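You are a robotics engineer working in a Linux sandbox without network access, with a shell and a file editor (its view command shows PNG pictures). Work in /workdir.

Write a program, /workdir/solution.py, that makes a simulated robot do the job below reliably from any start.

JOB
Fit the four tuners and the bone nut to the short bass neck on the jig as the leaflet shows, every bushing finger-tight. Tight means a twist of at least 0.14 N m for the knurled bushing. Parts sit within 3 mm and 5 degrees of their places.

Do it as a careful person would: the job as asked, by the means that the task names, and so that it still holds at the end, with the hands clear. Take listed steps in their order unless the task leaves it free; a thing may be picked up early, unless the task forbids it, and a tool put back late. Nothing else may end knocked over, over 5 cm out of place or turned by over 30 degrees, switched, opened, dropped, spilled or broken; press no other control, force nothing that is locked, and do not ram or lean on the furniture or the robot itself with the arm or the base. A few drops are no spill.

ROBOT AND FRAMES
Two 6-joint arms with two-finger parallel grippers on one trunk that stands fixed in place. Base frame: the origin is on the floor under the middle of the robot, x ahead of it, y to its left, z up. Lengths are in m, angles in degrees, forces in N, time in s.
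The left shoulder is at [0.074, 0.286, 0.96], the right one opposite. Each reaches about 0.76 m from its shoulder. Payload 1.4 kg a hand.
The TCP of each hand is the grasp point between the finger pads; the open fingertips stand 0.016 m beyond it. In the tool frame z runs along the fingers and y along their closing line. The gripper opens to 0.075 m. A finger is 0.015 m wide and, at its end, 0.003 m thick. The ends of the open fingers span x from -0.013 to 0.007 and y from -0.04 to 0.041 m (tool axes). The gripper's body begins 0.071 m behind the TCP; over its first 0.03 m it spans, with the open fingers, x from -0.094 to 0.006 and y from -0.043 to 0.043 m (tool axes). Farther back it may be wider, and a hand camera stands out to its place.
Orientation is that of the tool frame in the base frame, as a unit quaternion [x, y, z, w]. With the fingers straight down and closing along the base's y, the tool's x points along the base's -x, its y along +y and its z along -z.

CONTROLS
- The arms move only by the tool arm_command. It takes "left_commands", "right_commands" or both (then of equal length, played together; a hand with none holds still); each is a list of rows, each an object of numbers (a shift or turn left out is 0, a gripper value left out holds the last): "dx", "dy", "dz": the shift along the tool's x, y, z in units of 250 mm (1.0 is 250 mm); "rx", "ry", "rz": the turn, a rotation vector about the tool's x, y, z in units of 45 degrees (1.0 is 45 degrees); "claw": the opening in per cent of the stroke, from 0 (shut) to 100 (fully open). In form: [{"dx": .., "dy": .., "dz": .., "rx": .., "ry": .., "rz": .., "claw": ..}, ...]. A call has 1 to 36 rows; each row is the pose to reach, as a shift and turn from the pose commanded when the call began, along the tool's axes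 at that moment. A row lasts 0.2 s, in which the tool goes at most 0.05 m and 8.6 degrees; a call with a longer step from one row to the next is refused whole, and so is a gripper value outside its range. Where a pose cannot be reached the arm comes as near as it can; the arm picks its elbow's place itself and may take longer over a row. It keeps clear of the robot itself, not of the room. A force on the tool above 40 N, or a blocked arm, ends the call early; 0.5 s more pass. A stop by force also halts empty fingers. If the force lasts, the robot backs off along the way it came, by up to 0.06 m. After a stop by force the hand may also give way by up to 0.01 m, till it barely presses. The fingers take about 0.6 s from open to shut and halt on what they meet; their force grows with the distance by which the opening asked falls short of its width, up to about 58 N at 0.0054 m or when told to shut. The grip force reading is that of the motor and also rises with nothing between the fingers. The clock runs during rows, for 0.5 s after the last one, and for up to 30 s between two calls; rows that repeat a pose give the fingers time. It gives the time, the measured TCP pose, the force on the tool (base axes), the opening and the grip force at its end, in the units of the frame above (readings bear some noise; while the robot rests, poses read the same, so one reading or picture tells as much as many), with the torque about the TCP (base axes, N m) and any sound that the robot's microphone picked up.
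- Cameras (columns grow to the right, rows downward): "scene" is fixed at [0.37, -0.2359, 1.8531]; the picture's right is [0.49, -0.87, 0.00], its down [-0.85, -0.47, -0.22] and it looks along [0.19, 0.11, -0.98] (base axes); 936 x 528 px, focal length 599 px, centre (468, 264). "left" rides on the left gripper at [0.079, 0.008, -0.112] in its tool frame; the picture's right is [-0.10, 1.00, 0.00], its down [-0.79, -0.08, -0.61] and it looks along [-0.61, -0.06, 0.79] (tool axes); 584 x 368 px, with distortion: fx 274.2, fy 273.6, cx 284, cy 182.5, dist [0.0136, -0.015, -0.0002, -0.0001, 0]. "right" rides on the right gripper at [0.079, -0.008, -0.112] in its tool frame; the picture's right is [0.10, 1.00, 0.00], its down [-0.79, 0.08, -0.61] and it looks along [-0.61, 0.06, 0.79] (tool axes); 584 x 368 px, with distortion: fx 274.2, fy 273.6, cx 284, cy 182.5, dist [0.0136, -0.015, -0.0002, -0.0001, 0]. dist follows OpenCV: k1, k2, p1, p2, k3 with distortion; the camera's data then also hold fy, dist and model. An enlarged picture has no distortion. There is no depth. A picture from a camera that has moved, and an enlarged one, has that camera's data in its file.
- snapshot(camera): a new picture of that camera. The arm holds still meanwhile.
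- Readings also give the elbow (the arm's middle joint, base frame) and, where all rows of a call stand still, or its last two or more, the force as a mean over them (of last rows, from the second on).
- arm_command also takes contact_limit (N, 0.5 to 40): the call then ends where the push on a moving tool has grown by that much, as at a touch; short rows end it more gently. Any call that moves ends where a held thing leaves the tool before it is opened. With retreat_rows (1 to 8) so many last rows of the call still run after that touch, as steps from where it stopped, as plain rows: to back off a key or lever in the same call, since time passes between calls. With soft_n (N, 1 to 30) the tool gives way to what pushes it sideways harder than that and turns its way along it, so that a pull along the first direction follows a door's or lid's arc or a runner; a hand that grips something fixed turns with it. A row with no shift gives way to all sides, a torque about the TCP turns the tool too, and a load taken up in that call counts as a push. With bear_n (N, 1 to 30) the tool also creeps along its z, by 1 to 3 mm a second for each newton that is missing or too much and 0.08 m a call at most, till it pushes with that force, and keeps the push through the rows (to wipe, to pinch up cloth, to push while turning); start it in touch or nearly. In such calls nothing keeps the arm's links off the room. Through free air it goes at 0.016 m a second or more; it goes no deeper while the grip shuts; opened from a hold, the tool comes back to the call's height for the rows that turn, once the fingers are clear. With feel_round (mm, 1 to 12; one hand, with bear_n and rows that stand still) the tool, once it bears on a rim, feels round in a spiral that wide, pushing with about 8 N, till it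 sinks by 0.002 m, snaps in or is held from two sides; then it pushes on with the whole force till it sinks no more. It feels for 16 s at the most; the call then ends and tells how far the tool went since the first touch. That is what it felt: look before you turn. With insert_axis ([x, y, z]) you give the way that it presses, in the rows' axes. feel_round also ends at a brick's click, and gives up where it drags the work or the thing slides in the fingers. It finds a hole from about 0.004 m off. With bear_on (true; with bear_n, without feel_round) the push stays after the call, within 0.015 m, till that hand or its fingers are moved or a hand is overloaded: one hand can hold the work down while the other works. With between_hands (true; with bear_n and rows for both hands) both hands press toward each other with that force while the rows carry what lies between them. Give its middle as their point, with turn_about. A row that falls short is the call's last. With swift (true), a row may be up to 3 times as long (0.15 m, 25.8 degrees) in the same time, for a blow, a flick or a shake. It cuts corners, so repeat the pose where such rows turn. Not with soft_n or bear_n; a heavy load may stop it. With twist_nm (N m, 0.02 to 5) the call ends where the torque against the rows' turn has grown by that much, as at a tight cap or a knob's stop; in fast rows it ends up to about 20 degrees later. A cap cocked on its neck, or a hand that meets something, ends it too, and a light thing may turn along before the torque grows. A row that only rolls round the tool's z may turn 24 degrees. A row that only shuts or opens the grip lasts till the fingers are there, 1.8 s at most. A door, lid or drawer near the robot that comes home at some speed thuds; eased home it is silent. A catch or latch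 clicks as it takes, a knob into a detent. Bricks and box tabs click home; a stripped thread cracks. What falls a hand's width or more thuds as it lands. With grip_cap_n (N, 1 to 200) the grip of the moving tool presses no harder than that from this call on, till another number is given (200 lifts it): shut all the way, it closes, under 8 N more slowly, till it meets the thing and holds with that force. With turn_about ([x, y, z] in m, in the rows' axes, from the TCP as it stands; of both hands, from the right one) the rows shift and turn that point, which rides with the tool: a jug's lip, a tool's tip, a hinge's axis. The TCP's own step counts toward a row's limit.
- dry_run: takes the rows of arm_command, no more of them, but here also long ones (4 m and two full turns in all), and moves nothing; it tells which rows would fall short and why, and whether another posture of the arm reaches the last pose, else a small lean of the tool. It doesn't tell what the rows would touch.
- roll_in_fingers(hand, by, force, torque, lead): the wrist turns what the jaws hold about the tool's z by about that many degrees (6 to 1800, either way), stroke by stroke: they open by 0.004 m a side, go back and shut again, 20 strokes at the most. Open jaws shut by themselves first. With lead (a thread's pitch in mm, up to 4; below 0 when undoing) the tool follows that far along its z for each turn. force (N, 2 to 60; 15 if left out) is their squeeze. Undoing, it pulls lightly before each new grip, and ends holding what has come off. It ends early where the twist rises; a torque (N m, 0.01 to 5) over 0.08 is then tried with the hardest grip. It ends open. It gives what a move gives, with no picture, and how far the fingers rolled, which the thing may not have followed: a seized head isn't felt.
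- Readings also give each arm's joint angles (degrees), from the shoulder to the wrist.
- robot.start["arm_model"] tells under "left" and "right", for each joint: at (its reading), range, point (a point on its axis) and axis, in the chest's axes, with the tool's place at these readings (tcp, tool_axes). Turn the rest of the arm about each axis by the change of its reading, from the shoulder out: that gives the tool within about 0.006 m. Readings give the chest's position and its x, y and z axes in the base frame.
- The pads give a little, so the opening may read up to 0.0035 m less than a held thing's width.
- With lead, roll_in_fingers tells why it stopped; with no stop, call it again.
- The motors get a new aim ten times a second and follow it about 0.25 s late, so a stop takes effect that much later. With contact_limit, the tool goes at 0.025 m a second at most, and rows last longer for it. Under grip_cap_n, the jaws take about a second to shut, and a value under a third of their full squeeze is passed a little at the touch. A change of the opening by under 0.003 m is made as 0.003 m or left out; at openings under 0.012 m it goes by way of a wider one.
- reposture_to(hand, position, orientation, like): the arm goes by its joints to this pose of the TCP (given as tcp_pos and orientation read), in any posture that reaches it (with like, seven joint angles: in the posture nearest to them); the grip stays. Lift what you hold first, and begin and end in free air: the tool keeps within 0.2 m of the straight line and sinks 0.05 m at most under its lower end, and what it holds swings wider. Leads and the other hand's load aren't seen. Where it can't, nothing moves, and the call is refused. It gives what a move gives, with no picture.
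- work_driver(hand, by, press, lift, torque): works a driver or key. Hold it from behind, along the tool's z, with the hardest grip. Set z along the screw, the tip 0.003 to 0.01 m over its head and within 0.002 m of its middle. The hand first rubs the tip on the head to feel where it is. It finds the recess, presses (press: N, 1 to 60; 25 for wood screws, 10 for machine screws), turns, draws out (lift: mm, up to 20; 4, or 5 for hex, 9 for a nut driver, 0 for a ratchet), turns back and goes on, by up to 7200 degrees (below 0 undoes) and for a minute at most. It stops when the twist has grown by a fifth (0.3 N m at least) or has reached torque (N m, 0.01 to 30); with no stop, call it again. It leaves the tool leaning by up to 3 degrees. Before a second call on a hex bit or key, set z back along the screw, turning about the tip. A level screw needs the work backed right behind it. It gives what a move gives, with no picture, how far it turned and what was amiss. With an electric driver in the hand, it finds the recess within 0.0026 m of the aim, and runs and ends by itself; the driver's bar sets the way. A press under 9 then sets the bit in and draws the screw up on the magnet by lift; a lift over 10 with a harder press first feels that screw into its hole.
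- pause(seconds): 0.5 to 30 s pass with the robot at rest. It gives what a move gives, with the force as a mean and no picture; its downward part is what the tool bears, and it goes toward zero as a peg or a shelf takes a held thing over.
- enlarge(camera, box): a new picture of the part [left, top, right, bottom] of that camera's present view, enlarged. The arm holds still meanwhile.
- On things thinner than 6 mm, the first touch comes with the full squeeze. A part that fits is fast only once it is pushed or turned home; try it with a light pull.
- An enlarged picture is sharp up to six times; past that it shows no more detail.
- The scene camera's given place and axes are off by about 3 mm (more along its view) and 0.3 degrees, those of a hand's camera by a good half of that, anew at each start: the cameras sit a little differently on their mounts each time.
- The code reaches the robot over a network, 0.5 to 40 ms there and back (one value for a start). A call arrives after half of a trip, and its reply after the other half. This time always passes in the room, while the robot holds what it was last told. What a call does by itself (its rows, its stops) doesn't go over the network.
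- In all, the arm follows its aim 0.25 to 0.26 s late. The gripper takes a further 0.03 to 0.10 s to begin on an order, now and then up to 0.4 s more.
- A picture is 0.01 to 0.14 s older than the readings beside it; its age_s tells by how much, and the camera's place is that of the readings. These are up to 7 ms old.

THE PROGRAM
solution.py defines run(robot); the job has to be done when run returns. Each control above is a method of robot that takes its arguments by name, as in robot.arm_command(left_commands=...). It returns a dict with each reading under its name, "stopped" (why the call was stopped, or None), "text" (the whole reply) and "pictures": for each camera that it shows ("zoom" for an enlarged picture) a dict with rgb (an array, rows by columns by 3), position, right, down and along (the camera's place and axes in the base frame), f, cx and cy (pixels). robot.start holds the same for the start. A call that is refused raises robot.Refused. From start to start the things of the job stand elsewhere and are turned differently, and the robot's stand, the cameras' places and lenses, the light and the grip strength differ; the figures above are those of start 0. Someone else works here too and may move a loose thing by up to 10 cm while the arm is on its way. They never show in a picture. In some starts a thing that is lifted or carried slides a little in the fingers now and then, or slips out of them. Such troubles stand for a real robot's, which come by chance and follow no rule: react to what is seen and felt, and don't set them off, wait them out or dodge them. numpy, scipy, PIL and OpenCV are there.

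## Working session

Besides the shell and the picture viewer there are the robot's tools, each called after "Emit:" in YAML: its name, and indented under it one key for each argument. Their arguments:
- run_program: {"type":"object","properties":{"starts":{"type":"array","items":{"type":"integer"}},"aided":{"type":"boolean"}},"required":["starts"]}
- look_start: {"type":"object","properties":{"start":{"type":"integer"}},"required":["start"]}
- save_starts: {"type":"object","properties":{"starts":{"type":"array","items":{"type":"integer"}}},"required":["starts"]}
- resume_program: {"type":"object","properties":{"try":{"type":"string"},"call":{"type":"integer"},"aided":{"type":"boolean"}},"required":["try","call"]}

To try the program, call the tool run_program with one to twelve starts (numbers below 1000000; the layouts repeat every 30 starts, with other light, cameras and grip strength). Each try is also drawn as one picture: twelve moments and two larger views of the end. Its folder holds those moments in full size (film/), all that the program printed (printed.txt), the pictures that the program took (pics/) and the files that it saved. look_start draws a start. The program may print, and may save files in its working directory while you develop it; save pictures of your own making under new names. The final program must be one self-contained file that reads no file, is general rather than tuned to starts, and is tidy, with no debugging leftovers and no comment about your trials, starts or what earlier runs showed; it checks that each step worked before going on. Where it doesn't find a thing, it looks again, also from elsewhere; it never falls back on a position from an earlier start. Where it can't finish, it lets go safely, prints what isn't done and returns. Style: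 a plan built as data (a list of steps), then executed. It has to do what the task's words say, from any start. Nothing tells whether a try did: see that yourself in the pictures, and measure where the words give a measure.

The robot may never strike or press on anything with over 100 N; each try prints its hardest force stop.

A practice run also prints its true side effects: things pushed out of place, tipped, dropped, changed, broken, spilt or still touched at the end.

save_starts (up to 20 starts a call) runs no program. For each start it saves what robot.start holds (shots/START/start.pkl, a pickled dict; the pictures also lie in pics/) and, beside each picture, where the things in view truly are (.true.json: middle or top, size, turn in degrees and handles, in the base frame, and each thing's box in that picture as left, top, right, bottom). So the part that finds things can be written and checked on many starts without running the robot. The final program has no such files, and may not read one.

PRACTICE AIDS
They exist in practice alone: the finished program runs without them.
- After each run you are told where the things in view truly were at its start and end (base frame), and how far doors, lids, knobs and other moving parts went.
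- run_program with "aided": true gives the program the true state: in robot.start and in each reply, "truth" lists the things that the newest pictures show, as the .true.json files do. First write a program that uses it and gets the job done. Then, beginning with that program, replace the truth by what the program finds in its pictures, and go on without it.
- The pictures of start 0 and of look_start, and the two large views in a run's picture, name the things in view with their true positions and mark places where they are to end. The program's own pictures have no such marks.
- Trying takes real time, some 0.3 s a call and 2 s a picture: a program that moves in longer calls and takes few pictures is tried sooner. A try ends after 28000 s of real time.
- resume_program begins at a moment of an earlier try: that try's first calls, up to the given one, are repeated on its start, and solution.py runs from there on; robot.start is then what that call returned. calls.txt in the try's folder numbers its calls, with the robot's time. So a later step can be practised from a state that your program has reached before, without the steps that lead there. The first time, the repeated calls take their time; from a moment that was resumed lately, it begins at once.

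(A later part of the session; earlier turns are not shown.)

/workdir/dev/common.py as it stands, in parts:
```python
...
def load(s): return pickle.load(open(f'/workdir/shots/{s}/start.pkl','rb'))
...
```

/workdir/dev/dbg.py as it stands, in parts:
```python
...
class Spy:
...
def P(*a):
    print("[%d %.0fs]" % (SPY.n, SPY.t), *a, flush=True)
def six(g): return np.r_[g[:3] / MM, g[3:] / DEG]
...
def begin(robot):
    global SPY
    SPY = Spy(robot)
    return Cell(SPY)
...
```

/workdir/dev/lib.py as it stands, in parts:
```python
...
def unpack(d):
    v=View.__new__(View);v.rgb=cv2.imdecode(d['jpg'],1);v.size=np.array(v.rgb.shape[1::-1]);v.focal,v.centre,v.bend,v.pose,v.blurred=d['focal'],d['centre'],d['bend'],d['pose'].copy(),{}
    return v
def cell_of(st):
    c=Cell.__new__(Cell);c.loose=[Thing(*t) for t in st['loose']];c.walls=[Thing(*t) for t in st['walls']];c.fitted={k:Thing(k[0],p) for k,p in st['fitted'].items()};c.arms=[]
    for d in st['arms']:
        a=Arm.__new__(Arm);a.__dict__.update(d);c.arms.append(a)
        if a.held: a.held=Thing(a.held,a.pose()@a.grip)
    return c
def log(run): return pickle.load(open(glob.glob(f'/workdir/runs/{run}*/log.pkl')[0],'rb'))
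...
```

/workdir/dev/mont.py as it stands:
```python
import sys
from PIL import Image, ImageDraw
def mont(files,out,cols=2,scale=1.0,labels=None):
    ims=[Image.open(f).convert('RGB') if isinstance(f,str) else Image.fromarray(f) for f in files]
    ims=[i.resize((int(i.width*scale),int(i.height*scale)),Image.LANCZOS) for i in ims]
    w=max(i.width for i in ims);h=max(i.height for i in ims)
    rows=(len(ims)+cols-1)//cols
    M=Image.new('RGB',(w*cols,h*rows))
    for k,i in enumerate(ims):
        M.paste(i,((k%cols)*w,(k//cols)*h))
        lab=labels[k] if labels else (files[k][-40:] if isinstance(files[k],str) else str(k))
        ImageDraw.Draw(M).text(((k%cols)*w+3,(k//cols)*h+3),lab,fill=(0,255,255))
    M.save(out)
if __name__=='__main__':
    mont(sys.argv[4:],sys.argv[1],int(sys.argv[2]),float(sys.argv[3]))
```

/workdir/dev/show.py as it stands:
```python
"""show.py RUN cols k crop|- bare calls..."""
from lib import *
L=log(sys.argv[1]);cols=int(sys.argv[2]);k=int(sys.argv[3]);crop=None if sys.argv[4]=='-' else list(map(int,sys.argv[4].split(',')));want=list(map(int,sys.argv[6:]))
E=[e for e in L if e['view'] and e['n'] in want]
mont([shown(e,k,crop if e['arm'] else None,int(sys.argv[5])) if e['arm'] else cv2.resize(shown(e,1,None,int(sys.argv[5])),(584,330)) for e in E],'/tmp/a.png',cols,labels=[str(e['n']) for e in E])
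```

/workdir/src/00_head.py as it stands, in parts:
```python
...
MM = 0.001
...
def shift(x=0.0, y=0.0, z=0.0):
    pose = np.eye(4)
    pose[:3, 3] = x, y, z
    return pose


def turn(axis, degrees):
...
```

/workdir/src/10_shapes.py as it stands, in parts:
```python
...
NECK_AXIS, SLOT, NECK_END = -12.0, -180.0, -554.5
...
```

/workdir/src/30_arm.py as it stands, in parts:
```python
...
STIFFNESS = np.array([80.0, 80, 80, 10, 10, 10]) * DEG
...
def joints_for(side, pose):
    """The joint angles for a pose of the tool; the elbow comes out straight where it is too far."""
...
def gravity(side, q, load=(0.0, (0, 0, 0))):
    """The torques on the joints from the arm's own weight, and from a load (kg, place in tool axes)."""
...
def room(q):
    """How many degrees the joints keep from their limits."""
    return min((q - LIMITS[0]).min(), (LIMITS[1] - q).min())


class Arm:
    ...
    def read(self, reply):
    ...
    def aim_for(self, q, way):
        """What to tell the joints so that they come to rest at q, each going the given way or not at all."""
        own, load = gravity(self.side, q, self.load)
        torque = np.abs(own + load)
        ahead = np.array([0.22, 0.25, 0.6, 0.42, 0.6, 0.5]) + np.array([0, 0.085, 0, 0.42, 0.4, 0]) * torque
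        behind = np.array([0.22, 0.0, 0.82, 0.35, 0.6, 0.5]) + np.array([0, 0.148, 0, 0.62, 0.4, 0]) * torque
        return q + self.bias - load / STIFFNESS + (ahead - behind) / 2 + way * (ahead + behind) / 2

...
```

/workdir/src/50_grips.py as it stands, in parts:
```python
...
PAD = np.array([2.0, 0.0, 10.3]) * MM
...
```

Emit:
run_program:
  starts: [1,0]

```text
start 1: the program ran to its end; ended at 229 s after 173 calls; force stops 0; side effects: none; picture: runs/012_start1/film.png
truly, at the start (base frame, m): short bass neck middle [0.529, 0.241, 0.754], turned -92.0 degrees; bone nut middle [0.488, -0.161, 0.745], turned 88.0 degrees; bass tuner middle [0.425, 0.506, 0.766], turned 176.0 degrees; washer middle [0.435, 0.116, 0.756], turned -90.0 degrees; bass tuner middle [0.426, 0.393, 0.766], turned -111.0 degrees; washer middle [0.436, 0.068, 0.756], turned -90.0 degrees; bass tuner middle [0.42, 0.318, 0.766], turned -69.0 degrees; washer middle [0.436, 0.02, 0.756], turned -90.0 degrees; bass tuner middle [0.416, 0.21, 0.766], turned 90.0 degrees; washer middle [0.436, -0.028, 0.756], turned -90.0 degrees; knurled bushing middle [0.407, -0.254, 0.744], turned 35.0 degrees; knurled bushing middle [0.504, -0.098, 0.744], turned -122.0 degrees; knurled bushing middle [0.375, -0.091, 0.744], turned 75.0 degrees; knurled bushing middle [0.642, -0.244, 0.744], turned 43.0 degrees; washer rest middle [0.436, 0.016, 0.747], turned -90.0 degrees; valve middle [0.518, -0.445, 0.793], turned -90.0 degrees
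truly, at the end (base frame, m): short bass neck middle [0.529, 0.241, 0.754], turned -92.0 degrees; bone nut middle [0.488, -0.161, 0.745], turned 88.0 degrees; bass tuner middle [0.68, 0.28, 0.784], turned -89.0 degrees; washer middle [0.435, 0.116, 0.756], turned -90.0 degrees; bass tuner middle [0.68, 0.415, 0.784], turned -89.0 degrees; washer middle [0.436, 0.068, 0.756], turned -90.0 degrees; bass tuner middle [0.68, 0.37, 0.784], turned -90.0 degrees; washer middle [0.436, 0.02, 0.756], turned -90.0 degrees; bass tuner middle [0.68, 0.325, 0.784], turned -90.0 degrees; washer middle [0.436, -0.028, 0.756], turned -90.0 degrees; knurled bushing middle [0.407, -0.254, 0.744], turned 35.0 degrees; knurled bushing middle [0.504, -0.098, 0.744], turned -122.0 degrees; knurled bushing middle [0.375, -0.091, 0.744], turned 75.0 degrees; knurled bushing middle [0.642, -0.244, 0.744], turned 43.0 degrees
 0.1] q 0.50 n 136
[125 165s]  settle [ 3.6 -2.1  1.5 -0.1 -0.4 -0.4] -> [-0.4  0.2 -0.5  0.5  0.5  0. ] 4 steps 
[126 165s] look l [-0.3 -0.5 -0.4  0.   0.   0. ] q 0.62 n 945 cpu 0.2
[126 165s]  refit tuner [-0. -0. -0.  0. -0.  0.] q 0.49 n 133
[127 167s]  press [ -3.5   1.  -11.2   0.1   1.1   0.2] of 11.0 F [-3.7, 0.2, 2.2] part [658.9 319.7  17.8]
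[128 167s] look l [ 0.4 -0.4  0.4  0.   0.1 -0. ] q 0.65 n 979 cpu 0.3
[128 167s]  refit tuner [-0.   0.1  0.   0.1 -0.1  0.4] q 0.57 n 112
[130 170s]  fingers 30.0 -> 29.9  0 N
[132 172s] look l [-0.1 -0.2 -0.1  0.  -0.  -0.1] q 0.61 n 983 cpu 0.2
[132 172s]  refit tuner [-0.6 -0.1 -0.4  0.1 -0.3  0.1] q 0.62 n 136
[132 172s] STEP tuner 3
[132 172s] LEG tuner left 425,524 y-57 l36 -> 658,272 y36 l36 tilt 0 last cost 0.7 cpu 1.3
[134 177s] look l [-0.5  1.4 -0.4 -0.2 -0.4  0.1] q 0.70 n 617 cpu 0.3
[134 177s]  refit tuner [ 0.9 -0.7  0.   0.  -0.  -0.6] q 0.53 n 149
[136 179s] look l [-0.3  0.1 -0.6 -0.  -0.   0. ] q 0.68 n 531 cpu 0.2
[136 179s]  refit tuner [ 0.   0.   0.  -0.   0.  -0.1] q 0.44 n 146
[139 182s]  settle [ 1.1 -2.5 -5.4 -0.3  0.3 -0.2] -> [-0.9 -1.1 -0.3 -0.8 -0.2 -0. ] 3 steps 
[140 185s]  fingers 0.0 -> 10.9  36 N
[143 192s] look l [ 0.5 -3.1 -0.7  0.1  0.3 -0.3] q 0.67 n 750 cpu 0.2
[143 192s]  refit tuner [-0.  -0.1 -0.4  0.2 -0.7 -0.3] q 0.43 n 133
[145 194s] look l [-0.1  0.7  1.  -0.1 -0.1  0.1] q 0.66 n 705 cpu 0.3
[145 194s]  refit tuner [-0.   0.  -0.   0.  -0.1 -0.4] q 0.42 n 135
[153 203s]  settle [ 3.7  5.2  5.3  0.2 -0.7  1. ] -> [ 0.7  0.9  1.8 -0.4  1.   0.3] 8 steps FAILED
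[154 203s] look l [-0.1  0.5  0.1 -0.  -0.   0. ] q 0.65 n 749 cpu 0.2
[154 203s]  refit tuner [-0.   0.   0.   0.1  0.  -0.2] q 0.40 n 137
[162 212s]  settle [ 0.9  0.4  1.7 -0.5  1.   0.5] -> [ 4.1 -0.6  3.4 -0.8  0.4  0.4] 8 steps FAILED
[163 212s] look l [-0.2  0.3  0.  -0.   0.   0. ] q 0.63 n 738 cpu 0.3
[163 212s]  refit tuner [ 0.  -0.1 -0.   0.1 -0.  -0. ] q 0.39 n 135
[166 216s]  settle [ 4.3 -0.8  3.4 -0.9  0.4  0.5] -> [ 0.5  0.2 -0.7 -0.7  1.  -0. ] 3 steps 
[167 218s]  press [  0.1   0.4 -13.5   0.1   0.4   0.5] of 11.7 F [-5.6, 1.0, 0.7] part [662.3 274.4  16.2]
[168 218s] look l [ 0.3  0.4  0.5 -0.  -0.   0. ] q 0.64 n 751 cpu 0.3
[168 218s]  refit tuner [ 0.1 -0.2 -0.2  0.3 -0.   0.4] q 0.45 n 113
[170 222s]  fingers 30.0 -> 29.9  0 N
[172 224s] look l [ 0.3  0.9  0.6  0.1 -0.  -0. ] q 0.61 n 898 cpu 0.2
[172 224s]  refit tuner [-0.4 -0.3 -0.5  0.1 -0.2  0.4] q 0.57 n 135
[173 229s] END

start 0: the program ran to its end; ended at 322 s after 231 calls; force stops 0; side effects: none; picture: runs/012_start0/film.png
truly, at the start (base frame, m): short bass neck middle [0.579, -0.139, 0.755], turned -90.0 degrees; bone nut middle [0.526, -0.572, 0.745], turned -102.0 degrees; bass tuner middle [0.454, 0.005, 0.766], turned 114.0 degrees; washer middle [0.49, -0.126, 0.756], turned -88.0 degrees; bass tuner middle [0.495, 0.109, 0.766], turned -177.0 degrees; washer middle [0.492, -0.174, 0.756], turned -88.0 degrees; bass tuner middle [0.509, 0.226, 0.766], turned 55.0 degrees; washer middle [0.494, -0.222, 0.756], turned -88.0 degrees; bass tuner middle [0.422, -0.12, 0.766], turned 171.0 degrees; washer middle [0.496, -0.27, 0.756], turned -88.0 degrees; knurled bushing middle [0.61, -0.56, 0.744], turned -7.0 degrees; knurled bushing middle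 [0.426, -0.438, 0.744], turned -102.0 degrees; knurled bushing middle [0.515, -0.404, 0.744], turned 174.0 degrees; knurled bushing middle [0.585, -0.491, 0.744], turned -39.0 degrees; washer rest middle [0.494, -0.226, 0.747], turned -88.0 degrees; valve middle [0.568, -0.695, 0.793], turned -90.0 degrees
truly, at the end (base frame, m): short bass neck middle [0.579, -0.139, 0.755], turned -90.0 degrees; bone nut middle [0.526, -0.572, 0.745], turned -102.0 degrees; bass tuner middle [0.73, 0.075, 0.784], turned -90.0 degrees; washer middle [0.49, -0.126, 0.756], turned -88.0 degrees; bass tuner middle [0.73, 0.12, 0.784], turned -90.0 degrees; washer middle [0.492, -0.174, 0.756], turned -88.0 degrees; bass tuner middle [0.73, 0.165, 0.784], turned -90.0 degrees; washer middle [0.494, -0.222, 0.756], turned -88.0 degrees; bass tuner middle [0.73, 0.03, 0.784], turned -90.0 degrees; washer middle [0.496, -0.27, 0.756], turned -88.0 degrees; knurled bushing middle [0.61, -0.56, 0.744], turned -7.0 degrees; knurled bushing middle [0.426, -0.438, 0.744], turned -102.0 degrees; knurled bushing middle [0.515, -0.404, 0.744], turned 174.0 degrees; knurled bushing middle [0.585, -0.491, 0.744], turned -39.0 degrees
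 0.1 -0. ] q 0.65 n 911 cpu 0.2
[189 258s]  refit tuner [ 0.   0.  -0.1  0.   0.2 -0.1] q 0.68 n 88
[191 261s]  fingers 30.0 -> 30.0  0 N
[193 263s] look l [-0.5  0.1 -1.   0.  -0.1 -0. ] q 0.68 n 799 cpu 0.4
[193 263s]  refit tuner [ 0.2  0.1  0.3 -0.1  0.2  0.2] q 0.66 n 136
[193 263s] STEP tuner 3
[193 263s] LEG tuner left 431,-93 y-111 l56 -> 707,30 y-12 l56 tilt 0 last cost 1.1 cpu 2.5
[195 270s] look l [-0.3  1.6  0.9  0.1 -0.1 -0.2] q 0.61 n 657 cpu 0.2
[195 270s]  refit tuner [ 0.  -0.4  0.   0.  -0.   0. ] q 0.48 n 146
[197 272s] look l [ 0.2  0.3 -0.9  0.1  0.1  0. ] q 0.71 n 516 cpu 0.3
[197 272s]  refit tuner [-0.  -0.1  0.  -0.  -0.  -0.1] q 0.63 n 126
[203 280s]  settle [-4.  -0.4 -3.4  0.3  0.9 -0.5] -> [-1.1  0.3  0.7  0.7  0.1 -0. ] 6 steps 
[204 282s]  fingers 0.0 -> 11.1  37 N
[207 288s] look l [-0.2 -1.1  0.3 -0.2 -0.   0. ] q 0.59 n 798 cpu 0.6
[207 288s]  refit tuner [-0.  -0.   0.9 -0.1  0.   0.1] q 0.72 n 114
[209 290s] look l [ 0.3 -0.5  0.1 -0.   0.1 -0. ] q 0.65 n 815 cpu 0.4
[209 290s]  refit tuner [ 0.  -0.1  0.1 -0.1 -0.1 -0. ] q 0.57 n 111
[214 297s]  settle [ 6.6  4.8  3.6 -0.2 -0.7  0.6] -> [ 0.4  0.5  0.5 -0.6  0.6 -0.3] 5 steps 
[215 297s] look l [ 0.1  0.3  0.  -0.   0.1  0. ] q 0.64 n 823 cpu 0.5
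[215 297s]  refit tuner [ 0.  0.  0. -0.  0. -0.] q 0.68 n 108
[216 300s]  press [-0.8  0.3 -7.4 -0.1 -0.  -0.1] of 10.6 F [-2.4, 1.4, 0.6] part [714.1  28.2  21.2]
[217 300s] look l [ 0.3 -0.   0.4  0.   0.2 -0. ] q 0.68 n 782 cpu 0.5
[217 300s]  refit tuner [-0. -0. -0.  0.  0.  0.] q 0.66 n 90
[220 304s] look l [ 0.   0.2  0.5 -0.  -0.1  0.1] q 0.59 n 839 cpu 0.5
[220 304s]  refit tuner [ 0.1  0.   0.1  0.2  0.  -0.1] q 0.73 n 112
[222 305s] look l [-0.2 -0.3 -0.5  0.   0.  -0. ] q 0.64 n 833 cpu 0.6
[222 305s]  refit tuner [ 0.  -0.  -0.1 -0.1  0.1  0.1] q 0.60 n 112
[223 307s]  settle [ 3.4  2.1  3.3  0.  -0.5  0.1] -> [-0.2 -0.5  0.6 -0.6  0.5 -0.4] 1 steps 
[224 307s] look l [-0.1  0.1 -0.3 -0.   0.1 -0. ] q 0.64 n 881 cpu 0.3
[224 307s]  refit tuner [ 0.   0.   0.  -0.  -0.2 -0. ] q 0.71 n 110
[225 310s]  press [-0.6  0.3 -8.  -0.  -0.1 -0. ] of 10.1 F [-1.3, 0.0, 1.0] part [714.7  29.   20.1]
[226 310s] look l [ 0.1 -0.2  0.4  0.1  0.  -0. ] q 0.69 n 797 cpu 0.3
[226 310s]  refit tuner [ 0.  -0.  -0.1  0.1  0.  -0. ] q 0.65 n 92
[228 313s]  fingers 30.0 -> 30.0  1 N
[230 314s] look l [-0.2  0.2 -0.8  0.  -0.1 -0. ] q 0.61 n 538 cpu 0.5
[230 314s]  refit tuner [-0.1 -0.  -0.3 -0.1 -0.4 -0. ] q 0.69 n 127
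[231 322s] END
```

```bash
cd /workdir && grep -hE "settle|press|LEG" runs/012_start0/printed.txt runs/012_start1/printed.txt | cut -c1-135 | sed 's/  */ /g'; python - <<'E'
p='/workdir/dev/dbg.py';s=open(p).read()
s=s.replace('''    print("[%d %.0fs]" % (SPY.n, SPY.t), *a, flush=True)''','''    print("[%d %.0fs]" % (SPY.n, SPY.t), *a, flush=True, file=OUT)
OUT = None''')
s=s.replace('''    global SPY
    SPY = Spy(robot)''','''    global SPY, OUT
    SPY = Spy(robot); OUT = None if hasattr(robot, "put") else open("log.txt", "w")''')
open(p,'w').write(s)
E
cd dev; python show.py 012_start0 2 1 - 0 195 197 207 215
```

```text
[18 22s] LEG tuner left 531,214 y30 l0 -> 529,208 y-114 l0 tilt 0 stage cost 3.9 cpu 2.5
[29 40s] settle [-0.5 0.6 -4.3 0.1 -0.1 0.4] -> [-0.7 0.4 0.7 -0.1 -0.5 0.2] 7 steps 
[35 52s] press [-1.4 0. -4.9 0.1 0.5 -0.1] of 5.3 F [-3.6, 2.0, 1.6] part [529.5 210.9 0.4]
[38 57s] LEG tuner left 524,212 y0 l44 -> 709,164 y-0 l44 tilt 0 last cost 0.9 cpu 1.9
[47 71s] settle [ 2.5 1.2 -5.3 0.3 -0. 0.1] -> [ 0.8 -0.1 -0.5 0.2 0.6 0.1] 5 steps 
[61 88s] settle [ 4.6 -4.7 4.3 0. -1.1 0. ] -> [ 2.2 -0.7 4.8 0.8 0.1 0.6] 8 steps FAILED
[70 98s] settle [2.8 0.5 5. 1. 0.1 0.8] -> [ 3.5 -0.1 -0.4 0.8 -0. 0.6] 8 steps FAILED
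[76 104s] settle [ 3.1 0.1 -0.6 0.8 0.1 0.8] -> [0.1 0.1 0.3 0.6 0.7 0.3] 5 steps 
[77 106s] press [-1.4 0.1 -9.7 -0.1 0.5 0.2] of 10.7 F [-3.3, 1.0, 0.6] part [714.1 163.4 19. ]
[82 111s] LEG tuner left 498,135 y-87 l48 -> 708,119 y-0 l48 tilt 0 last cost 1.0 cpu 1.8
[91 125s] settle [ 1.2 1.5 -6.1 -0.2 0. 0. ] -> [-1.3 -0.5 0.8 0.5 0.4 0.1] 5 steps 
[104 144s] settle [ 2.3 -3.2 0.8 -0.2 -0.5 0.3] -> [-0.1 -0.2 -1.2 0.7 0.1 0.4] 7 steps 
[106 146s] press [-2.4 -0.6 -7.1 -0. 0.7 -0.3] of 12.1 F [-1.8, 0.9, 1.8] part [712.6 117.7 22.9]
[114 154s] settle [-1.1 -1.8 -3.2 0.5 0.5 -0.1] -> [-0.1 -0. -0.5 0.7 0.1 0.7] 2 steps 
[116 157s] press [ -1.6 0.8 -11.5 0.3 0.4 0.1] of 11.6 F [-2.8, 0.5, 0.1] part [713.9 119.1 18.1]
[121 161s] LEG tuner left 475,11 y-139 l0 -> 452,21 y18 l0 tilt 0 stage cost 4.0 cpu 3.1
[128 176s] settle [-0.6 -1.5 -5.3 0. 0.2 -0.4] -> [-1.3 -0.1 0.4 0.3 0.2 -0.4] 3 steps 
[134 189s] press [ 0.2 -0.5 -1.9 -0.2 0. -0.4] of 1.2 F [-4.7, 1.5, 0.0] part [450.5 19.3 -0.7]
[137 193s] LEG tuner left 444,21 y-12 l52 -> 708,75 y-12 l52 tilt 0 last cost 1.0 cpu 2.4
[149 211s] settle [ 0.8 -1. -6.7 0.3 0.2 -0.2] -> [ 0.2 -1.2 0.6 0.3 -0. 0.7] 8 steps 
[163 230s] settle [ 1. -5.3 2.5 -0. -0.9 -0.4] -> [ 0.1 -0.8 -0. 0.4 -0.5 0.1] 8 steps FAILED
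[165 232s] press [ 0.9 -1.9 -3.2 -0.3 -0.2 -0.3] of 10.5 F [-2.9, 0.4, 2.9] part [716. 71. 25.3]
[178 247s] settle [ 4.9 -2. 1.4 -0. -0.8 -0.1] -> [-0.6 0.2 0.4 0.7 0.8 0.4] 7 steps 
[185 254s] settle [-0.4 1.4 0.6 0.8 0.7 0.6] -> [-0.6 0.1 -1.6 0.5 0.7 0.6] 6 steps 
[187 256s] settle [-0.3 0.8 -0.9 0.4 0.7 0.7] -> [-0.3 0.2 -0.7 0.4 0.7 0.3] 1 steps 
[188 258s] press [ -1.1 0.5 -11.3 0.1 0.6 0.3] of 11.7 F [-1.8, 0.4, 2.0] part [714.2 73.6 18.3]
[193 263s] LEG tuner left 431,-93 y-111 l56 -> 707,30 y-12 l56 tilt 0 last cost 1.1 cpu 2.5
[203 280s] settle [-4. -0.4 -3.4 0.3 0.9 -0.5] -> [-1.1 0.3 0.7 0.7 0.1 -0. ] 6 steps 
[214 297s] settle [ 6.6 4.8 3.6 -0.2 -0.7 0.6] -> [ 0.4 0.5 0.5 -0.6 0.6 -0.3] 5 steps 
[216 300s] press [-0.8 0.3 -7.4 -0.1 -0. -0.1] of 10.6 F [-2.4, 1.4, 0.6] part [714.1 28.2 21.2]
[223 307s] settle [ 3.4 2.1 3.3 0. -0.5 0.1] -> [-0.2 -0.5 0.6 -0.6 0.5 -0.4] 1 steps 
[225 310s] press [-0.6 0.3 -8. -0. -0.1 -0. ] of 10.1 F [-1.3, 0.0, 1.0] part [714.7 29. 20.1]
[18 22s] LEG tuner left 405,396 y-21 l36 -> 658,409 y0 l36 tilt 0 last cost 0.7 cpu 1.3
[24 31s] settle [ 1.5 -1.3 -5.9 -0. -0.3 -0. ] -> [-0.9 0.3 -0.4 -0.1 -0.1 0.3] 2 steps 
[35 45s] settle [ 4.4 1.7 1.4 0.1 -1. 0.2] -> [-0.3 -0.1 0.1 -0.4 0. -0.2] 5 steps 
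[37 48s] press [ 1.6 0.2 -4.8 0. -0.3 0.1] of 10.4 F [-3.8, -0.1, 1.7] part [664.9 409.9 23.7]
[47 58s] settle [ 3.7 1.7 1.4 0.3 -0.7 -0. ] -> [-0.2 0.4 1.2 -0.5 -0.1 0.2] 4 steps 
[49 60s] press [ 1. -0.1 -3.4 0.1 -0.1 -0.1] of 9.7 F [-3.2, -0.2, 2.6] part [664.2 409.5 24.2]
[56 67s] settle [ 2.6 1.5 -1.1 0.2 -0.1 0.2] -> [ 0.3 0.4 0.9 -0.2 0.3 0.1] 1 steps 
[58 69s] press [ 1.5 0.9 -4.3 0. -0.2 0.1] of 10.0 F [-5.1, -1.0, 2.2] part [664.2 410. 23.7]
[67 78s] settle [ 1.2 1.4 -1. 0.1 -0. 0.2] -> [-0.3 0.1 -1.3 -0.4 0.3 -0.2] 3 steps 
[69 80s] press [ -2.4 -0.8 -12.6 -0.1 1. 0. ] of 12.4 F [-5.4, -0.7, 0.9] part [660.3 408.9 17.7]
[74 85s] LEG tuner left 400,304 y21 l32 -> 658,364 y0 l32 tilt 0 last cost 0.6 cpu 1.8
[80 94s] settle [-0.6 0.4 -6.6 0.2 0.6 0.3] -> [ 0.1 0.2 0. 0.2 0.2 -0.1] 2 steps 
[89 107s] settle [ 2.4 4.6 1.9 -0.2 -0.3 -0. ] -> [ 0.1 -0.1 1.3 -0.8 0.3 -0.2] 3 steps 
[91 109s] press [ -1.5 -0. -11.1 0.2 0.5 0.1] of 9.8 F [-1.6, -0.1, 1.7] part [661. 364.5 16.8]
[96 114s] LEG tuner left 437,203 y-120 l0 -> 438,202 y60 l0 tilt 0 stage cost 3.6 cpu 2.6
[101 125s] settle [-0.8 -1.7 -3.1 0.1 0.3 -0.6] -> [-0.3 -0.5 0.6 0. 0. 0. ] 1 steps 
[107 138s] press [-1.9 1.3 -4.2 -0. 0.7 0.4] of 4.1 F [-3.1, 1.2, 1.8] part [439.2 199.8 -0.1]
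[110 142s] LEG tuner left 436,200 y0 l32 -> 658,319 y0 l32 tilt 0 last cost 0.6 cpu 1.7
[115 151s] settle [-1.2 -0. -5.7 0. 0.4 -0.1] -> [-1.3 -0.1 -0.6 0. 0.2 -0.2] 1 steps 
[125 165s] settle [ 3.6 -2.1 1.5 -0.1 -0.4 -0.4] -> [-0.4 0.2 -0.5 0.5 0.5 0. ] 4 steps 
[127 167s] press [ -3.5 1. -11.2 0.1 1.1 0.2] of 11.0 F [-3.7, 0.2, 2.2] part [658.9 319.7 17.8]
[132 172s] LEG tuner left 425,524 y-57 l36 -> 658,272 y36 l36 tilt 0 last cost 0.7 cpu 1.3
[139 182s] settle [ 1.1 -2.5 -5.4 -0.3 0.3 -0.2] -> [-0.9 -1.1 -0.3 -0.8 -0.2 -0. ] 3 steps 
[153 203s] settle [ 3.7 5.2 5.3 0.2 -0.7 1. ] -> [ 0.7 0.9 1.8 -0.4 1. 0.3] 8 steps FAILED
[162 212s] settle [ 0.9 0.4 1.7 -0.5 1. 0.5] -> [ 4.1 -0.6 3.4 -0.8 0.4 0.4] 8 steps FAILED
[166 216s] settle [ 4.3 -0.8 3.4 -0.9 0.4 0.5] -> [ 0.5 0.2 -0.7 -0.7 1. -0. ] 3 steps 
[167 218s] press [ 0.1 0.4 -13.5 0.1 0.4 0.5] of 11.7 F [-5.6, 1.0, 0.7] part [662.3 274.4 16.2]
```

View /tmp/a.png

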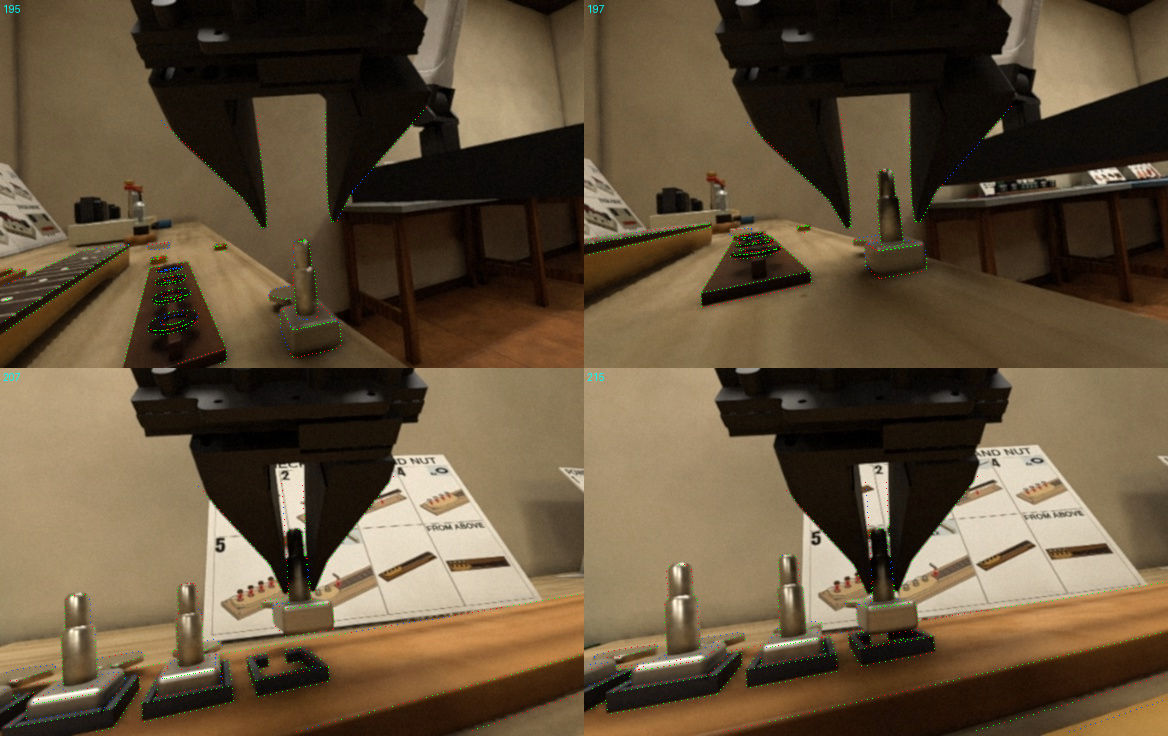

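```bash
cd /workdir/dev && cat > t21.py <<'E'
from lib import *
for run in ('012_start0','012_start1'):
    R=[]
    for e in log(run):
        if e['tag']!='look': continue
        a=cell_of(e['state']).arms[0];way=-np.sign(a.play);b=a.bias.copy();a.bias[:]=0
        R.append(np.r_[bool(a.held),a.aim-a.aim_for(a.q,way),way,gravity(-1,a.q,(0.1,PAD))[1]/STIFFNESS,b])
    R=np.array(R)
    for h in (0,1):
        r=R[R[:,0]==h];print(run,h,len(r),'median',np.median(r[:,1:7],0),'per100g',r[:,13:19].mean(0),'bias',r[:,19:].mean(0))
        for w in(1,-1): print('    way',w,np.array([np.median(r[r[:,7+j]==w,1+j]) for j in range(6)]),np.array([np.std(r[r[:,7+j]==w,1+j]) for j in range(6)]))
E
python t21.py 2>&1 | grep -v Warn
```

```text
012_start0 0 19 median [-0.02  0.22 -0.22 -0.14  0.16 -0.01] per100g [0.   0.35 0.22 0.51 0.07 0.  ] bias [ 0.   -0.03  0.15 -0.42  0.08  0.04]
    way 1 [-0.03  0.13 -0.28  0.12  0.03  0.07] [0.19 0.41 0.82 0.47 0.35 0.28]
    way -1 [-0.02  0.64 -0.16 -0.17  0.51 -0.02] [0.17 1.41 0.91 0.33 0.43 0.35]
012_start0 1 32 median [-0.04  0.36 -0.27 -0.55  0.12 -0.04] per100g [ 0.    0.46  0.28  0.9  -0.07  0.  ] bias [-0.    0.01  0.2  -0.53  0.05  0.06]
    way 1 [-0.11  0.01 -0.72 -1.94  0.06 -0.28] [0.16 0.65 0.52 1.26 0.19 0.2 ]
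    way -1 [ 0.2   1.67  0.86 -0.08  0.3   0.16] [0.24 0.88 0.99 0.81 0.33 0.25]
012_start1 0 17 median [ 0.11  0.06 -0.15 -0.16  0.01  0.2 ] per100g [ 0.    0.3   0.19  0.34  0.02 -0.  ] bias [ 0.04  0.03 -0.03 -0.34  0.04  0.02]
    way 1 [ 0.04  0.1  -0.16 -0.28  0.05 -0.28] [0.15 0.25 0.39 0.4  0.35 0.2 ]
    way -1 [ 0.34 -0.05  0.55 -0.1   0.01  0.31] [0.26 1.38 0.63 0.42 0.5  0.27]
012_start1 1 30 median [ 0.06 -0.1  -0.04 -0.37  0.01 -0.06] per100g [ 0.    0.41  0.24  0.53  0.01 -0.  ] bias [ 0.09  0.02 -0.02 -0.41  0.    0.04]
    way 1 [-0.16 -0.05 -0.7  -1.06 -0.09 -0.2 ] [0.13 1.03 0.48 0.76 0.36 0.35]
    way -1 [ 0.2  -0.31  0.79 -0.15  0.1   0.15] [0.2  1.06 0.9  0.72 0.4  0.28]
```

```bash
cd /workdir/dev && cat > t22.py <<'E'
from lib import *
L=pickle.load(open('layouts.pkl','rb'))
def ngrip(y,beta,lam,sign):
    # pads either side of the neck
    return shift(NECK_AXIS*MM,y*MM,0.022)@turn('y',-beta)@turn('z',90*sign)@turn('y',180-lam)@shift(z=-0.008)
for s in (0,9,11,18,6,12,2,1,7,3):
    T={k:p for k,p in L[s]};goal=T['jig']@shift(z=.023);print(s,(goal[:2,3]*1000).round(),end=': ')
    for side in(-1,1):
        best=None
        for beta in range(0,50,2):
            for y in (-270,-300,-330):
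                for lam in range(-40,41,5):
                    for sign in(-1,1):
                        g=ngrip(y,beta,lam,sign);r=min(room(joints_for(side,p@g)) for p in(T['neck'],shift(z=.07)@T['neck'],goal,shift(z=.04)@goal))
                        if r>8 and (best is None or (beta==best[0] and r>best[-1])): best=(beta,y,lam,sign,round(r))
            if best: break
        print('LR'[side>0],best,end='  ')
    print()
E
python t22.py; python - <<'E'
import sys;sys.path.insert(0,'/workdir/dev')
from lib import *
L=log('011')
e=[e for e in L if e['n']==86][0];v=unpack(e['view']).rgb[::-1,::-1]
e=[e for e in log('012_start0') if e['n']==197][0];w=unpack(e['view']).rgb[::-1,::-1]
mont([cv2.resize(v[250:368,300:470],None,fx=3,fy=3,interpolation=cv2.INTER_CUBIC),cv2.resize(w[230:348,0:170],None,fx=3,fy=3,interpolation=cv2.INTER_CUBIC)],'/tmp/a.png')
E
```

```text
0 [709. 166.]: L None  R (28, -330, 35, 1, 16)  
9 [713. 258.]: L (40, -270, 40, -1, 11)  R (32, -330, 40, 1, 11)  
11 [709. 317.]: L (32, -270, 40, -1, 8)  R (36, -330, 40, 1, 12)  
18 [711. 309.]: L (34, -270, 40, -1, 13)  R (36, -330, 40, 1, 14)  
6 [709. 366.]: L (30, -270, 40, -1, 14)  R (42, -330, 40, 1, 13)  
12 [714. 417.]: L (30, -270, 40, -1, 15)  R None  
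2 [660. 365.]: L (18, -270, 40, -1, 18)  R (28, -330, 40, 1, 17)  
1 [661. 415.]: L (16, -270, 40, -1, 11)  R (36, -330, 40, 1, 15)  
7 [609. 367.]: L (2, -270, -40, 1, 13)  R (14, -330, 40, 1, 17)  
3 [610. 417.]: L (2, -330, -40, 1, 11)  R (22, -330, 40, 1, 15)  
```

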